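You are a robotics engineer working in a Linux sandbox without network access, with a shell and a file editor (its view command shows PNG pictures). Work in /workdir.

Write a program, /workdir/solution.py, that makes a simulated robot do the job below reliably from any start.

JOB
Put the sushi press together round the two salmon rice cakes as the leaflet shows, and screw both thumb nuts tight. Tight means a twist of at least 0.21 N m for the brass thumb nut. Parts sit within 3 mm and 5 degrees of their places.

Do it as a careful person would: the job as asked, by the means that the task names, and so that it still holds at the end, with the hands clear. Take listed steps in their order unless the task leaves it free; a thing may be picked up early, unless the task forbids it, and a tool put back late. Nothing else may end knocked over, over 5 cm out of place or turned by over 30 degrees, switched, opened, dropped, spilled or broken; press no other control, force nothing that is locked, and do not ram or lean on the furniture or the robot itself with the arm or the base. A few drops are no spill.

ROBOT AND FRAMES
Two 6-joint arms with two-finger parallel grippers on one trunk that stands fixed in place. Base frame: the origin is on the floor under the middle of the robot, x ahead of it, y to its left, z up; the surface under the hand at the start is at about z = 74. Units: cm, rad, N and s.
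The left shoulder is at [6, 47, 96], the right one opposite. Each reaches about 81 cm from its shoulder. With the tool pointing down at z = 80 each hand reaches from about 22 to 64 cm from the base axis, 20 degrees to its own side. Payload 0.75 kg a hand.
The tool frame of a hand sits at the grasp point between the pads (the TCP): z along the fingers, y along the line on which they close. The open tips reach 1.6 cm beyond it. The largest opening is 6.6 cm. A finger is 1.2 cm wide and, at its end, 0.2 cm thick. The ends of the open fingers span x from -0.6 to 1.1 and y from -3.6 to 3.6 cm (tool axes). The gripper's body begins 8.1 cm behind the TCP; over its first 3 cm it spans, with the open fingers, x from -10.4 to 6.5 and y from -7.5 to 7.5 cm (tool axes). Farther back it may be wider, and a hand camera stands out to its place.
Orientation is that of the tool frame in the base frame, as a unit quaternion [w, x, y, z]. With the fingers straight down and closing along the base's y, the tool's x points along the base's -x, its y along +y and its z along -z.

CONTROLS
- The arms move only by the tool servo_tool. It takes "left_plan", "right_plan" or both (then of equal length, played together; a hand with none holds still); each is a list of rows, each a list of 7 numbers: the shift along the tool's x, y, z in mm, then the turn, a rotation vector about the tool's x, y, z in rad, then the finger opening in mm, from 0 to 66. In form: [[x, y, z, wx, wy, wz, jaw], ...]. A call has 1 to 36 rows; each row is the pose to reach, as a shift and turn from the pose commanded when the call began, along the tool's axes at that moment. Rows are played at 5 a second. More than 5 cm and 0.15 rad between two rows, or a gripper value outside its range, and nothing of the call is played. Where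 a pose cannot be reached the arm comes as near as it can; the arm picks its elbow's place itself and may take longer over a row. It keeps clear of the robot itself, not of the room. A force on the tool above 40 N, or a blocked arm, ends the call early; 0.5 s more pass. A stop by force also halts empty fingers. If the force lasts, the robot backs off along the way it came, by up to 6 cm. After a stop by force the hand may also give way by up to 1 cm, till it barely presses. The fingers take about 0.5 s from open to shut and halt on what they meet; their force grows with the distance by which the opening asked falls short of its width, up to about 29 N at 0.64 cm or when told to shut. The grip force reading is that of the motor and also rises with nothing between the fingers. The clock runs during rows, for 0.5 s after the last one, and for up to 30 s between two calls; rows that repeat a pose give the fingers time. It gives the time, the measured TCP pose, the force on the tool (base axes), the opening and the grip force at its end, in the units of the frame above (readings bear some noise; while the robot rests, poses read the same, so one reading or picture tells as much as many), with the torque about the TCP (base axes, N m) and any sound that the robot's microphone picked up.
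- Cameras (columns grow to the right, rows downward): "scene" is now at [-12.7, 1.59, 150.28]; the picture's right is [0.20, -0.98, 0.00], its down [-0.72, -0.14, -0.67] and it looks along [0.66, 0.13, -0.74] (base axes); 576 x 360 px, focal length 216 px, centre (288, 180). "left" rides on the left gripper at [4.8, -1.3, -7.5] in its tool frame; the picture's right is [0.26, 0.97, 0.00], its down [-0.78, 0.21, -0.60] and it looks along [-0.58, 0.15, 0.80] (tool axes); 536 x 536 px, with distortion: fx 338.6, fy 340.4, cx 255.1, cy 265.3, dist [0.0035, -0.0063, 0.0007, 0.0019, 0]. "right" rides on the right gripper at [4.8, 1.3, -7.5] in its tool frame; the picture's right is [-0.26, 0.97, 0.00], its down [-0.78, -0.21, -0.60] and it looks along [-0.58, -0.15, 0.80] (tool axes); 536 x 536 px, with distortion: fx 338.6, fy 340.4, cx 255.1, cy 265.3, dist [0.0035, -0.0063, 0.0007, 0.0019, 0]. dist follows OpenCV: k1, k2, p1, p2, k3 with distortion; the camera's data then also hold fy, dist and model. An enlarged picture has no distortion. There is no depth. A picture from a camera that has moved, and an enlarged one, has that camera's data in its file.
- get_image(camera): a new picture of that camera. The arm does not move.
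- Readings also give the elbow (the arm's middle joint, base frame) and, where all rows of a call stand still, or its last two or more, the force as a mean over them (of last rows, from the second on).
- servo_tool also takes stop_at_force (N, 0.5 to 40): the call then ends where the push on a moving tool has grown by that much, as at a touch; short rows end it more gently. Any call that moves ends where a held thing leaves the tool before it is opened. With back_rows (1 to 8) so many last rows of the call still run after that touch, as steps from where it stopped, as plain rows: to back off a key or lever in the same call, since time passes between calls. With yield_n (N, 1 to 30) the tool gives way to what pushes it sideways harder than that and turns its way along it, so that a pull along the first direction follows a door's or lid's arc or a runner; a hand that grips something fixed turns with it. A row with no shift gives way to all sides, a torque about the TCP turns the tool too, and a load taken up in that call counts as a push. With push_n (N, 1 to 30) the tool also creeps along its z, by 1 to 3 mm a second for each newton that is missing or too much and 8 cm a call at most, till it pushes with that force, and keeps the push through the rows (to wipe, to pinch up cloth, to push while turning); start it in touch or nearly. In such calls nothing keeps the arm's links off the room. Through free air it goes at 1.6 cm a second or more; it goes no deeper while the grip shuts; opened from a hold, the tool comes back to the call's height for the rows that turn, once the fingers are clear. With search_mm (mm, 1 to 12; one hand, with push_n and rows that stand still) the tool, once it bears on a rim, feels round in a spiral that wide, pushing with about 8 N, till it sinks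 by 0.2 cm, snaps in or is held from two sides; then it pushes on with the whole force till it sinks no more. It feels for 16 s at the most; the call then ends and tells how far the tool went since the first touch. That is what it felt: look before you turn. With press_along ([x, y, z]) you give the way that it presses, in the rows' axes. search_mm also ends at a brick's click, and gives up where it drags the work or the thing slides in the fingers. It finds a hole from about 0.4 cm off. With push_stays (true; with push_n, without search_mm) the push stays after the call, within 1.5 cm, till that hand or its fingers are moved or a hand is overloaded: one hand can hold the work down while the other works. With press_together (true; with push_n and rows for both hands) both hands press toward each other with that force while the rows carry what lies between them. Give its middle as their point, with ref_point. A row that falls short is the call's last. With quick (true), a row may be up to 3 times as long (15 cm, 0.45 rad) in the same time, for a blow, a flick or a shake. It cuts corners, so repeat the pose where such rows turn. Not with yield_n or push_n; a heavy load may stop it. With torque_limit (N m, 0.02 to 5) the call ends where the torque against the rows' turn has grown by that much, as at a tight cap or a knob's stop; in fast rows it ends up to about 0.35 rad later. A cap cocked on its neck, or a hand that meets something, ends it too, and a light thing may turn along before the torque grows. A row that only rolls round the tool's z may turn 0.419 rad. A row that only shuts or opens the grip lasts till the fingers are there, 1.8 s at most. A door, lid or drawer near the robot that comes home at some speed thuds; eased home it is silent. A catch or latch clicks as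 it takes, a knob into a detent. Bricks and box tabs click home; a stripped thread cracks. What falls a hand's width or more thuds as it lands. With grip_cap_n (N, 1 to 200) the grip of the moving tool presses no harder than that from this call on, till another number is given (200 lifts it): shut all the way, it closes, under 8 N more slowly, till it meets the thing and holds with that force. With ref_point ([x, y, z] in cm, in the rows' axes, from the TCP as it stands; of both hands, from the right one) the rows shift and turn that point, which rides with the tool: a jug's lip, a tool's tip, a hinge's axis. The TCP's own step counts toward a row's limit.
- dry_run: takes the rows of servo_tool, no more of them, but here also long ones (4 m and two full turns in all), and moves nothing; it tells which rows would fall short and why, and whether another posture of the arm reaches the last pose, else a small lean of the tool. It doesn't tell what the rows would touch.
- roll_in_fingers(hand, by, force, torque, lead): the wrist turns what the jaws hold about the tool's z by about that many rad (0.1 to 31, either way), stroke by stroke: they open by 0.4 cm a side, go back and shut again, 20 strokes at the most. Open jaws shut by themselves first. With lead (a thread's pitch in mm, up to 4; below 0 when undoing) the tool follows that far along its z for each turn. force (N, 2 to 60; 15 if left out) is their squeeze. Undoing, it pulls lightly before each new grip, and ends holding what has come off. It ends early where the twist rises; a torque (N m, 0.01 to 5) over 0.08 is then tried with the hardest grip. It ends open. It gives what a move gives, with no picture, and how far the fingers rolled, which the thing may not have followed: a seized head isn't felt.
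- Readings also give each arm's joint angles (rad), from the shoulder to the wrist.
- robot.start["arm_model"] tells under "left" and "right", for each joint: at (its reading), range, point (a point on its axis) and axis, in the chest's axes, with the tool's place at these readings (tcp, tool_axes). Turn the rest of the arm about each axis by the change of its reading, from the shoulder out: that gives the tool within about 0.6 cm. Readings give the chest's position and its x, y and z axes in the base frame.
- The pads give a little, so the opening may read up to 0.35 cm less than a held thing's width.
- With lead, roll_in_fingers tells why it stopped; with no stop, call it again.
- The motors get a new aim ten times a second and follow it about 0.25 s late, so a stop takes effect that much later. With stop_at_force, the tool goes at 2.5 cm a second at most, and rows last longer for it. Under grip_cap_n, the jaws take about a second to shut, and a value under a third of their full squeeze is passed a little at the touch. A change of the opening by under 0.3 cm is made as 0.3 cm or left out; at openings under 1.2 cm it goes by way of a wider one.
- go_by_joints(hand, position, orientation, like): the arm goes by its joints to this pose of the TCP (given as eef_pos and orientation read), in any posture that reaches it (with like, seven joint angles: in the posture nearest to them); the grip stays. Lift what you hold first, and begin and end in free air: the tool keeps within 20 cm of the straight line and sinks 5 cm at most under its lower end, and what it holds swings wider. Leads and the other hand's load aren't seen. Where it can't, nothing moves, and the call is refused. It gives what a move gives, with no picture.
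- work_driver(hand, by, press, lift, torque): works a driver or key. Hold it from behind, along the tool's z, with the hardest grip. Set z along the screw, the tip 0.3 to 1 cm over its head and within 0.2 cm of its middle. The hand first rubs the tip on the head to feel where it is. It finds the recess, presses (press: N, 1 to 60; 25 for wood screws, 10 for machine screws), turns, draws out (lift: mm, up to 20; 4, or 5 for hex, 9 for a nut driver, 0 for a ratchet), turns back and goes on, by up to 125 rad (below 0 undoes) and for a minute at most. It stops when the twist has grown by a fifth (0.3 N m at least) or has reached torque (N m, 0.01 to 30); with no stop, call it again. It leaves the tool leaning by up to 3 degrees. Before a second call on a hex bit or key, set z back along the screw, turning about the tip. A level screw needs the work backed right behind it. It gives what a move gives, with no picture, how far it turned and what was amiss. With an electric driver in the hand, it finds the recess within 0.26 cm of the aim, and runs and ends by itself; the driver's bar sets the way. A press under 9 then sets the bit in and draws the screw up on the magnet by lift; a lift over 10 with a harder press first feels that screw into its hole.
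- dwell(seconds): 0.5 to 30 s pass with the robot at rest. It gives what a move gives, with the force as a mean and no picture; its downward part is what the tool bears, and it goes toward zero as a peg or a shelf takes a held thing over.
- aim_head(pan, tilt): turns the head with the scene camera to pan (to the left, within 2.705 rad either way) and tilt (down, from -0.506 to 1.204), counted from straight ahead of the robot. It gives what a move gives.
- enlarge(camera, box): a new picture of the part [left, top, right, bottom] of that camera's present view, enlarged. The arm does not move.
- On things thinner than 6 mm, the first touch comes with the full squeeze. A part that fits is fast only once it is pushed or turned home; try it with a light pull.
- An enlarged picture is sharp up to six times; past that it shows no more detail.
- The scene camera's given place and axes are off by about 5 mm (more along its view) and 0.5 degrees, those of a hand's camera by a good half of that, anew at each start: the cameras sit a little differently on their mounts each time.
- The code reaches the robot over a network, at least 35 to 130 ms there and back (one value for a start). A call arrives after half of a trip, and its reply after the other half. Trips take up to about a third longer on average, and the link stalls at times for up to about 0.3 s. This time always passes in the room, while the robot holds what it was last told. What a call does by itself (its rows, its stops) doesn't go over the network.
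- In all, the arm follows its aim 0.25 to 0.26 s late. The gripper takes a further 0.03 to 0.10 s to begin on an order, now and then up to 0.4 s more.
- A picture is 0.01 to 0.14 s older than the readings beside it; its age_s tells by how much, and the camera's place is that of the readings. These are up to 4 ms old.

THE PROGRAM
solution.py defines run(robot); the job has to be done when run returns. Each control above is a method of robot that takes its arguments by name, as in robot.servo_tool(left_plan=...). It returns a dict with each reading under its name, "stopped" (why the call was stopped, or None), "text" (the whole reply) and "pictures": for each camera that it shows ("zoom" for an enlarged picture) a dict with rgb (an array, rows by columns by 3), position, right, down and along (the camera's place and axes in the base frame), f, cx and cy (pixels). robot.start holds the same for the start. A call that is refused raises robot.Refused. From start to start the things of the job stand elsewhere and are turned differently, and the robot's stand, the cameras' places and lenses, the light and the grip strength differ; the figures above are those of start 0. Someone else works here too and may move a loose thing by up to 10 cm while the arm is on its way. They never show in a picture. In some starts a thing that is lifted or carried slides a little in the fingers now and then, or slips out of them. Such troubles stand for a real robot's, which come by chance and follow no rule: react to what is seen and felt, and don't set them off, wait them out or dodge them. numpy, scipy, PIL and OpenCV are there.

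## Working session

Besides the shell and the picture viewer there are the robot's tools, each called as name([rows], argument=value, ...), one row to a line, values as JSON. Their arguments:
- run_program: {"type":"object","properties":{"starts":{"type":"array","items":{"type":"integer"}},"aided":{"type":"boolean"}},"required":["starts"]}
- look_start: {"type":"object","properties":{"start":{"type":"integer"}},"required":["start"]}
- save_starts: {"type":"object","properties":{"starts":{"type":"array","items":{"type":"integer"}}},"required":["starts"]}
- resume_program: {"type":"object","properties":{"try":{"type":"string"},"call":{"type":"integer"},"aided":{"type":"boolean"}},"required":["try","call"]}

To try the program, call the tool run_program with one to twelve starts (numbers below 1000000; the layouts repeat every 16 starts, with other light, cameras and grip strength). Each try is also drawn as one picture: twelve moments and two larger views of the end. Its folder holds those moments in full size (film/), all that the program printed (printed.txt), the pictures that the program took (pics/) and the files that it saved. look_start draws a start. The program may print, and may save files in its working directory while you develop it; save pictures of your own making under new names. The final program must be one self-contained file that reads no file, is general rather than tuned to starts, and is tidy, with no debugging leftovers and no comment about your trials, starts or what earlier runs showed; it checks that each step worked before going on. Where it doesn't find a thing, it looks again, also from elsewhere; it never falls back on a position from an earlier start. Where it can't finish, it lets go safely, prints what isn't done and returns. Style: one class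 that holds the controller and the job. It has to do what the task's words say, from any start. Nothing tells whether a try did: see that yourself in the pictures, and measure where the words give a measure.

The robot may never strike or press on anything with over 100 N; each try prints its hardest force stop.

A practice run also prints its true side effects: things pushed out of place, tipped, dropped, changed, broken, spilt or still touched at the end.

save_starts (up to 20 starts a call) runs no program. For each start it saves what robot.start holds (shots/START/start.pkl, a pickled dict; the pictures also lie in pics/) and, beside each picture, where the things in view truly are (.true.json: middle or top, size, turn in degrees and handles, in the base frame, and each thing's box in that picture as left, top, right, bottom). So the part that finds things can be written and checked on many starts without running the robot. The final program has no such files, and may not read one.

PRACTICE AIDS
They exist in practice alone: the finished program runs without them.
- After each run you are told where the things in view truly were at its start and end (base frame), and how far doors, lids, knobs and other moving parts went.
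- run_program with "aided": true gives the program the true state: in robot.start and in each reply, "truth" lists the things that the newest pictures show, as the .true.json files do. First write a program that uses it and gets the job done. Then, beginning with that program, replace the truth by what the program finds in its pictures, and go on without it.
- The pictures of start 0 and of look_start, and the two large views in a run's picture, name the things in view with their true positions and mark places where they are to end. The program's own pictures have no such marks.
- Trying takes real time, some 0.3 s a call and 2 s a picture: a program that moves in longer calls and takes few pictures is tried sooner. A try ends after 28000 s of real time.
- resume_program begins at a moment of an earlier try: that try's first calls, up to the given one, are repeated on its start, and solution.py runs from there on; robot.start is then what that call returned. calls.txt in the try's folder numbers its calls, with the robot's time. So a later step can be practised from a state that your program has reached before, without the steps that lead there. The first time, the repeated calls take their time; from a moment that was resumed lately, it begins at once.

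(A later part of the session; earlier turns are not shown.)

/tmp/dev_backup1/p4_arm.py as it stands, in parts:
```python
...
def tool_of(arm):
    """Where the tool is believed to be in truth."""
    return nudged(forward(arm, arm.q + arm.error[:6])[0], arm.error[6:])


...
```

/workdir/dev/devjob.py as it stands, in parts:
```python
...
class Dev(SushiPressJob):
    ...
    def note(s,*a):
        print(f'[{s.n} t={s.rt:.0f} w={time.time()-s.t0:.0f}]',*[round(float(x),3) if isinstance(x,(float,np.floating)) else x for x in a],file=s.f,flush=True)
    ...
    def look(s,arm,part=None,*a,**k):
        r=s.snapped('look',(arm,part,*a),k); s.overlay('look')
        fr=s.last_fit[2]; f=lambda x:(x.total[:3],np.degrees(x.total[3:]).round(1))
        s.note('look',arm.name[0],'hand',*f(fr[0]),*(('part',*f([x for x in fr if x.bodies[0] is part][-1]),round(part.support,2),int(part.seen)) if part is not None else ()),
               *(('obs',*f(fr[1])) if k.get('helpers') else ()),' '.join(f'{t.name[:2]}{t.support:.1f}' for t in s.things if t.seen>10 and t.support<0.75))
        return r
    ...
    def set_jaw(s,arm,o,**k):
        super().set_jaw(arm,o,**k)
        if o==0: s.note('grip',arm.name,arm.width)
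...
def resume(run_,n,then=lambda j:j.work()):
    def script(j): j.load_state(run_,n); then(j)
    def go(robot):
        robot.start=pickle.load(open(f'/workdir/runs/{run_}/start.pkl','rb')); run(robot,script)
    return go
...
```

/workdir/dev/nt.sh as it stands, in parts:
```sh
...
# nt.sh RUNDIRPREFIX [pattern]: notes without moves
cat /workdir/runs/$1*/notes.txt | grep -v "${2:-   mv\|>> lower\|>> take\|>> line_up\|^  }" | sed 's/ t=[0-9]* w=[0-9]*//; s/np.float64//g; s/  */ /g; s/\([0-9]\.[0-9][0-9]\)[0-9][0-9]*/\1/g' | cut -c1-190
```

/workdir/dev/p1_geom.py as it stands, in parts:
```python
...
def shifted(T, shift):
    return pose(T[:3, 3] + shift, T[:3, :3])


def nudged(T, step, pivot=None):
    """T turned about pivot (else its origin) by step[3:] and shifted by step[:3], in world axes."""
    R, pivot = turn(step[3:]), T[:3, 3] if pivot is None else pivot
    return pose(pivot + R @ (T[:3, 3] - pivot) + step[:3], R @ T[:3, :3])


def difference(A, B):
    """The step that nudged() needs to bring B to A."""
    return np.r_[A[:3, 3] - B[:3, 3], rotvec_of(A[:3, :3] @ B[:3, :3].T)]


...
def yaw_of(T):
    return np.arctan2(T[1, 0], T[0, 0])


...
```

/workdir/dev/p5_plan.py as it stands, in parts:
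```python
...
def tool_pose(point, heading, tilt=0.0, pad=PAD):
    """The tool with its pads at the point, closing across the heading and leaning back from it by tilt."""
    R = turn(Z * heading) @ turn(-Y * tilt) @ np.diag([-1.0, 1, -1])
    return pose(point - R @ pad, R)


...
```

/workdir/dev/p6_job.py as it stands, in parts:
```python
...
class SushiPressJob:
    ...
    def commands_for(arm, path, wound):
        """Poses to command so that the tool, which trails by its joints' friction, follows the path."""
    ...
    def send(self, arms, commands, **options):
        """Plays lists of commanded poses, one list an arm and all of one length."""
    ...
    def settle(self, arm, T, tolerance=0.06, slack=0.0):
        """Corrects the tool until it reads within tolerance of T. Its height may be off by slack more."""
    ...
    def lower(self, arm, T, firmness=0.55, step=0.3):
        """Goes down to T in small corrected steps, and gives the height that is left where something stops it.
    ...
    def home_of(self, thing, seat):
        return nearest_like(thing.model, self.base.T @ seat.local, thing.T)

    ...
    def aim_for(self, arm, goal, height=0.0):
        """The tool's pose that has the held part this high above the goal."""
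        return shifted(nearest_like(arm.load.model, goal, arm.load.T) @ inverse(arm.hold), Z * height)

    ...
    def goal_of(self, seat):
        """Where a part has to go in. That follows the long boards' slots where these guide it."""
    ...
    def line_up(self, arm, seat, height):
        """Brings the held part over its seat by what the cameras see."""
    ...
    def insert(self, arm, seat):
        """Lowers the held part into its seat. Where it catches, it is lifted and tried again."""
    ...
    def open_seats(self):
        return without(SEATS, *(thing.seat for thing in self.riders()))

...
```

```bash
cd /workdir/dev; cat > x_nut.py <<'E'
import sys; sys.path.insert(0,'/workdir/dev')
import devjob
from devjob import *
def tr(j,tag):
    r=j.robot.get_image(camera='right'); j.n+=1
    a=j.arms[0]
    j.note(tag,[(t['centre'],t['yaw'],t['tilt']) for t in r.get('truth',[]) if ('nut' in t['name'] and t['centre'][2]>80) or 'base' in t['name']],'tool',tool_of(a)[:3,3],'q6',a.q[5],'w',a.width,'W',a.wrench)
def twist(j,arm,centre,by,lead=0.125,**k):
    T=tool_of(arm)
    path=[nudged(T,np.array([0,0,-lead*a/6.283,0,0,-a]),centre) for a in np.linspace(0,by,int(abs(by)/0.13)+2)[1:]]
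    j.send([arm],[j.commands_for(arm,path,False)],**k)
    j.note('twist err',difference(tool_of(arm),path[-1]))
def go(j):
    arm=j.arms[0]; seat=j.open_seats()[0]; nut=arm.load
    tr(j,'start')
    j.line_up(arm,seat,seat.entry+0.7); tr(j,'above')
    left=j.lower(arm,j.aim_for(arm,j.goal_of(seat),seat.entry-0.7),0.3); tr(j,'down')
    arm.load=None; j.set_jaw(arm,4.2); tr(j,'open')
    nut.T=shifted(j.home_of(nut,seat),Z*0.9)
    twist(j,arm,nut.T[:3,3],-2.2,0)
    for rep in range(2):
        j.look(arm,nut,[.1,.1,.2,.02,.02,.02],helpers=True); j.note('nut',difference(nut.T,j.home_of(nut,seat)))
        T=tool_of(arm); T=tool_pose(nut.T[:3,3]+Z*0.65,yaw_of(T)+np.pi,0,PAD*[.7,1,1])
        j.settle(arm,T,0.08,0.05); tr(j,'settled')
        j.set_jaw(arm,0); tr(j,'shut')
        for i in range(3):
            twist(j,arm,nut.T[:3,3],1.4); tr(j,'fwd')
        j.set_jaw(arm,4.2); tr(j,'open')
        twist(j,arm,nut.T[:3,3],-4.2,0); tr(j,'back')
    j.look(arm,nut,[.1,.1,.2,.02,.02,.02],helpers=True); j.note('nut',difference(nut.T,j.home_of(nut,seat)))
def run(robot): devjob.resume('018_start0',652,go)(robot)
E
cp x_nut.py ../solution.py
```

```text
(no output)
```

resume_program(try="018_start0", call=652, aided=true)

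```text
start 0: the program ran to its end; ended at 888 s after 54 calls; force stops 0; side effects: none; picture: runs/021_start0/film.png
truly, at the start (base frame, cm): sushi press base middle [56.8, 3.0, 80.3], turned -90.0 degrees; long slotted board middle [41.0, 29.4, 76.4], turned -117.0 degrees; salmon rice cake middle [42.7, -20.0, 76.4], turned -61.0 degrees; pressing block middle [55.6, -15.0, 75.8], turned -94.0 degrees; long slotted board middle [51.6, 31.5, 76.4], turned -92.0 degrees; salmon rice cake middle [46.1, -27.3, 76.4], turned -68.0 degrees; pressing block middle [55.6, -26.6, 75.8], turned -86.0 degrees; short slotted board middle [66.2, 41.6, 76.1], turned 10.0 degrees; short slotted board middle [60.9, 33.8, 76.1], turned 13.0 degrees; short slotted board middle [60.8, 28.1, 76.1], turned -3.0 degrees; clamp bar middle [42.5, 5.4, 74.8], turned -104.0 degrees; brass thumb nut middle [62.1, -17.7, 74.8], turned 89.0 degrees; brass thumb nut middle [64.9, -24.7, 74.8], turned 55.0 degrees; blue oblong platter middle [44.4, -23.7, 74.4], turned -65.0 degrees
truly, at the end (base frame, cm): sushi press base middle [32.1, 1.0, 80.3], turned -89.0 degrees; long slotted board middle [35.3, 1.1, 78.2], turned 91.0 degrees; pressing block middle [31.9, 4.2, 81.4], turned -89.0 degrees; long slotted board middle [28.9, 0.9, 78.2], turned -89.0 degrees; salmon rice cake middle [32.0, 4.0, 78.0], turned -88.0 degrees; pressing block middle [32.1, -2.1, 81.4], turned -89.0 degrees; short slotted board middle [32.2, -5.4, 78.5], turned 1.0 degrees; short slotted board middle [32.1, 1.0, 78.5], turned 1.0 degrees; short slotted board middle [31.9, 7.4, 78.5], turned 1.0 degrees; clamp bar middle [32.0, 1.0, 84.0], turned -89.0 degrees; brass thumb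 nut middle [31.9, 12.2, 86.3], turned 30.0 degrees; brass thumb nut middle [64.9, -24.7, 74.8], turned 55.0 degrees; blue oblong platter middle [44.4, -23.7, 74.4], turned -65.0 degrees
```

```bash
cd /workdir/dev; cat ../runs/021*/notes.txt | sed 's/ t=[0-9]* w=[0-9]*//; s/  */ /g' | cut -c1-260 | grep -v '^ \|mv l'
```

```text
[653] start [([32.1, 0.9, 80.3], -89.0, 0), ([31.9, 12.1, 89.6], 141.0, 0)] tool [32.01 13.62 90.8 ] q6 -0.114 w 2.7 W [ 3.3 -3.2 -2. 0.15 0.01 -0.04]
[653] >> line_up left nut 2.52
[657] look l hand [ 0.01 -0.02 -0.03] [-0. 0. -0.] part [-0.02 0.01 -0.21] [ 0.1 0.1 -0. ] 0.89 46 obs [-0.01 -0.01 0.08] [-0.1 0.1 0. ] 
[658] above [([32.1, 0.9, 80.3], -89.0, 0), ([31.8, 12.2, 88.0], 141.0, 1)] tool [31.75 13.71 89.19] q6 -0.118 w 2.7 W [ 3.5 -4.7 -1.5 0.09 0.09 0.01]
[658] >> lower left 0.3
[663] down [([32.1, 0.9, 80.3], -89.0, 0), ([31.9, 12.2, 86.6], 141.0, 2)] tool [31.88 13.68 87.8 ] q6 -0.124 w 2.7 W [ 1. -0.3 0.9 0.08 0.03 -0.04]
[665] open [([32.1, 0.9, 80.3], -89.0, 0), ([31.9, 12.1, 86.4], 140.0, 0)] tool [31.9 13.73 87.76] q6 -0.119 w 4.22 W [-0.1 1.1 0.6 -0.04 0. 0.02]
[666] twist err [-0.01 0.07 -0.15 0. 0. -0. ]
[669] look l hand [-0.04 0.13 -0. ] [-0.4 0.1 0.1] part [ 0.02 -0.06 0.04] [0.3 0.1 0. ] 0.79 76 obs [ 0.02 0.01 -0.02] [-0.1 -0.1 -0.1] 
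[669] nut [ 0.04 -0.08 0.94 0. 0. 0. ]
[675] settled [([32.1, 0.9, 80.3], -89.0, 0), ([31.9, 12.1, 86.4], 140.0, 0)] tool [32.11 13.63 87.66] q6 2.076 w 4.22 W [-3. 4. -0.1 -0.06 -0.11 0.02]
[676] grip left 2.7
[677] shut [([32.1, 0.9, 80.3], -89.0, 0), ([31.9, 12.1, 86.4], 135.0, 0)] tool [32.11 13.61 87.68] q6 2.08 w 2.7 W [-3.5 4.1 -0.3 -0.07 -0.07 -0.03]
[678] twist err [ 0. 0.09 0.02 -0. 0. 0.01]
[679] fwd [([32.1, 0.9, 80.3], -89.0, 0), ([31.9, 12.1, 86.4], 55.0, 0)] tool [32.18 13.43 87.67] q6 0.686 w 2.7 W [-2.7 3.4 1.6 -0.01 -0.02 0.04]
[680] twist err [ 0.03 0.06 0.01 0. -0. 0.01]
[681] fwd [([32.1, 0.9, 80.3], -89.0, 0), ([31.9, 12.1, 86.4], -24.0, 0)] tool [32.05 13.29 87.65] q6 -0.694 w 2.7 W [-0.6 2. 7. 0.06 0.26 0.05]
[682] twist err [ 0.03 0.1 -0.01 0. -0. 0.01]
[683] fwd [([32.1, 0.9, 80.3], -89.0, 0), ([31.9, 12.1, 86.4], -104.0, 0)] tool [31.9 13.44 87.62] q6 -2.082 w 2.7 W [ 1.3 -0.9 -1.3 -0.18 0.01 0.03]
[685] open [([32.1, 0.9, 80.3], -89.0, 0), ([31.9, 12.1, 86.4], -104.0, 0)] tool [31.81 13.36 87.62] q6 -2.084 w 4.22 W [ 2.8 -3.1 0. 0.09 0.06 0.03]
[686] twist err [ 0.08 0.08 -0.19 0.01 -0. -0. ]
[687] back [([32.1, 0.9, 80.3], -89.0, 0), ([31.9, 12.1, 86.4], -104.0, 0)] tool [32.09 13.69 87.42] q6 2.095 w 4.22 W [ 2.6 -3.1 -1.6 0.1 0.09 0. ]
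[690] look l hand [ 0.02 0.01 -0.02] [-0.1 0.1 -0. ] part [ 0.06 0.01 -0.11] [0.2 0. 0. ] 0.76 82 obs [0.01 0.01 0.01] [-0. 0. 0.] 
[690] nut [ 0.07 -0.05 0.83 0.01 0. 0. ]
[691] settled [([32.1, 0.9, 80.3], -89.0, 0), ([31.9, 12.1, 86.4], -104.0, 0)] tool [32.12 13.71 87.4 ] q6 2.095 w 4.22 W [ 2.6 -3.1 -1.6 0.1 0.09 0. ]
[692] grip left 2.89
[693] shut [([32.1, 0.9, 80.3], -89.0, 0), ([31.9, 12.1, 86.4], -104.0, 0)] tool [32.1 13.72 87.39] q6 2.098 w 2.89 W [ 2. -3.7 -0.3 -0.11 -0.01 0.04]
[694] twist err [-0.12 0.03 -0.03 -0. 0. 0.01]
[695] fwd [([32.1, 1.0, 80.3], -89.0, 0), ([31.8, 12.2, 86.3], 177.0, 0)] tool [32.21 13.46 87.32] q6 0.703 w 2.89 W [-3.7 3. 1.2 -0.07 -0.02 0.05]
[696] twist err [-0.11 -0.11 0. -0. -0. -0. ]
[697] fwd [([32.1, 1.0, 80.3], -89.0, 0), ([31.8, 12.2, 86.3], 102.0, 0)] tool [31.98 13.17 87.3 ] q6 -0.678 w 2.81 W [-2.3 2.2 1.1 -0.1 -0.05 -0.02]
[698] twist err [-0.13 -0.03 -0. -0. -0. 0. ]
[699] fwd [([32.1, 1.0, 80.3], -89.0, 0), ([31.9, 12.2, 86.3], 30.0, 0)] tool [31.63 13.42 87.27] q6 -2.065 w 2.7 W [ 2.5 -2.4 1.5 -0.11 0. 0.01]
[701] open [([32.1, 1.0, 80.3], -89.0, 0), ([31.9, 12.2, 86.3], 30.0, 0)] tool [31.63 13.42 87.27] q6 -2.068 w 4.22 W [-0.5 -0.4 -0.6 0.05 0.02 -0.03]
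[702] twist err [ 0.08 0.07 -0.2 -0. -0. -0. ]
[703] back [([32.1, 1.0, 80.3], -89.0, 0), ([31.9, 12.2, 86.3], 30.0, 0)] tool [32.31 13.88 87.08] q6 2.101 w 4.22 W [ 3. -4. -1.8 0.02 0.02 0.01]
[706] look l hand [-0.03 0.04 -0. ] [-0. 0. -0.1] part [-0.07 0.02 -0.06] [ 0.1 -0. -0. ] 0.75 83 obs [ 0.04 0.01 -0. ] [-0.1 0. -0. ] nu0.7
[706] nut [ 0.07 -0.06 0.76 0.01 0. 0. ]
[706] end
```

```bash
cd /workdir; ls; wc -l dev/*.py
```

```text
dev
pics
runs
shots
solution.py
start0
    40 dev/colfit.py
    28 dev/dbg.py
   105 dev/devjob.py
    48 dev/dim2.py
    84 dev/dimfit.py
     4 dev/ed.py
    48 dev/lib0.py
    13 dev/mont.py
   316 dev/p1_geom.py
   307 dev/p2_see.py
   126 dev/p3_find.py
   126 dev/p4_arm.py
   211 dev/p5_plan.py
   488 dev/p6_job.py
    21 dev/t_find.py
    15 dev/t_map.py
    28 dev/t_plan.py
    47 dev/t_sim.py
     7 dev/x_an.py
    17 dev/x_c2.py
    20 dev/x_c3.py
    20 dev/x_c4.py
    58 dev/x_c5.py
    21 dev/x_cake.py
    31 dev/x_nut.py
    25 dev/x_step.py
     5 dev/x_truth.py
  2259 total
```

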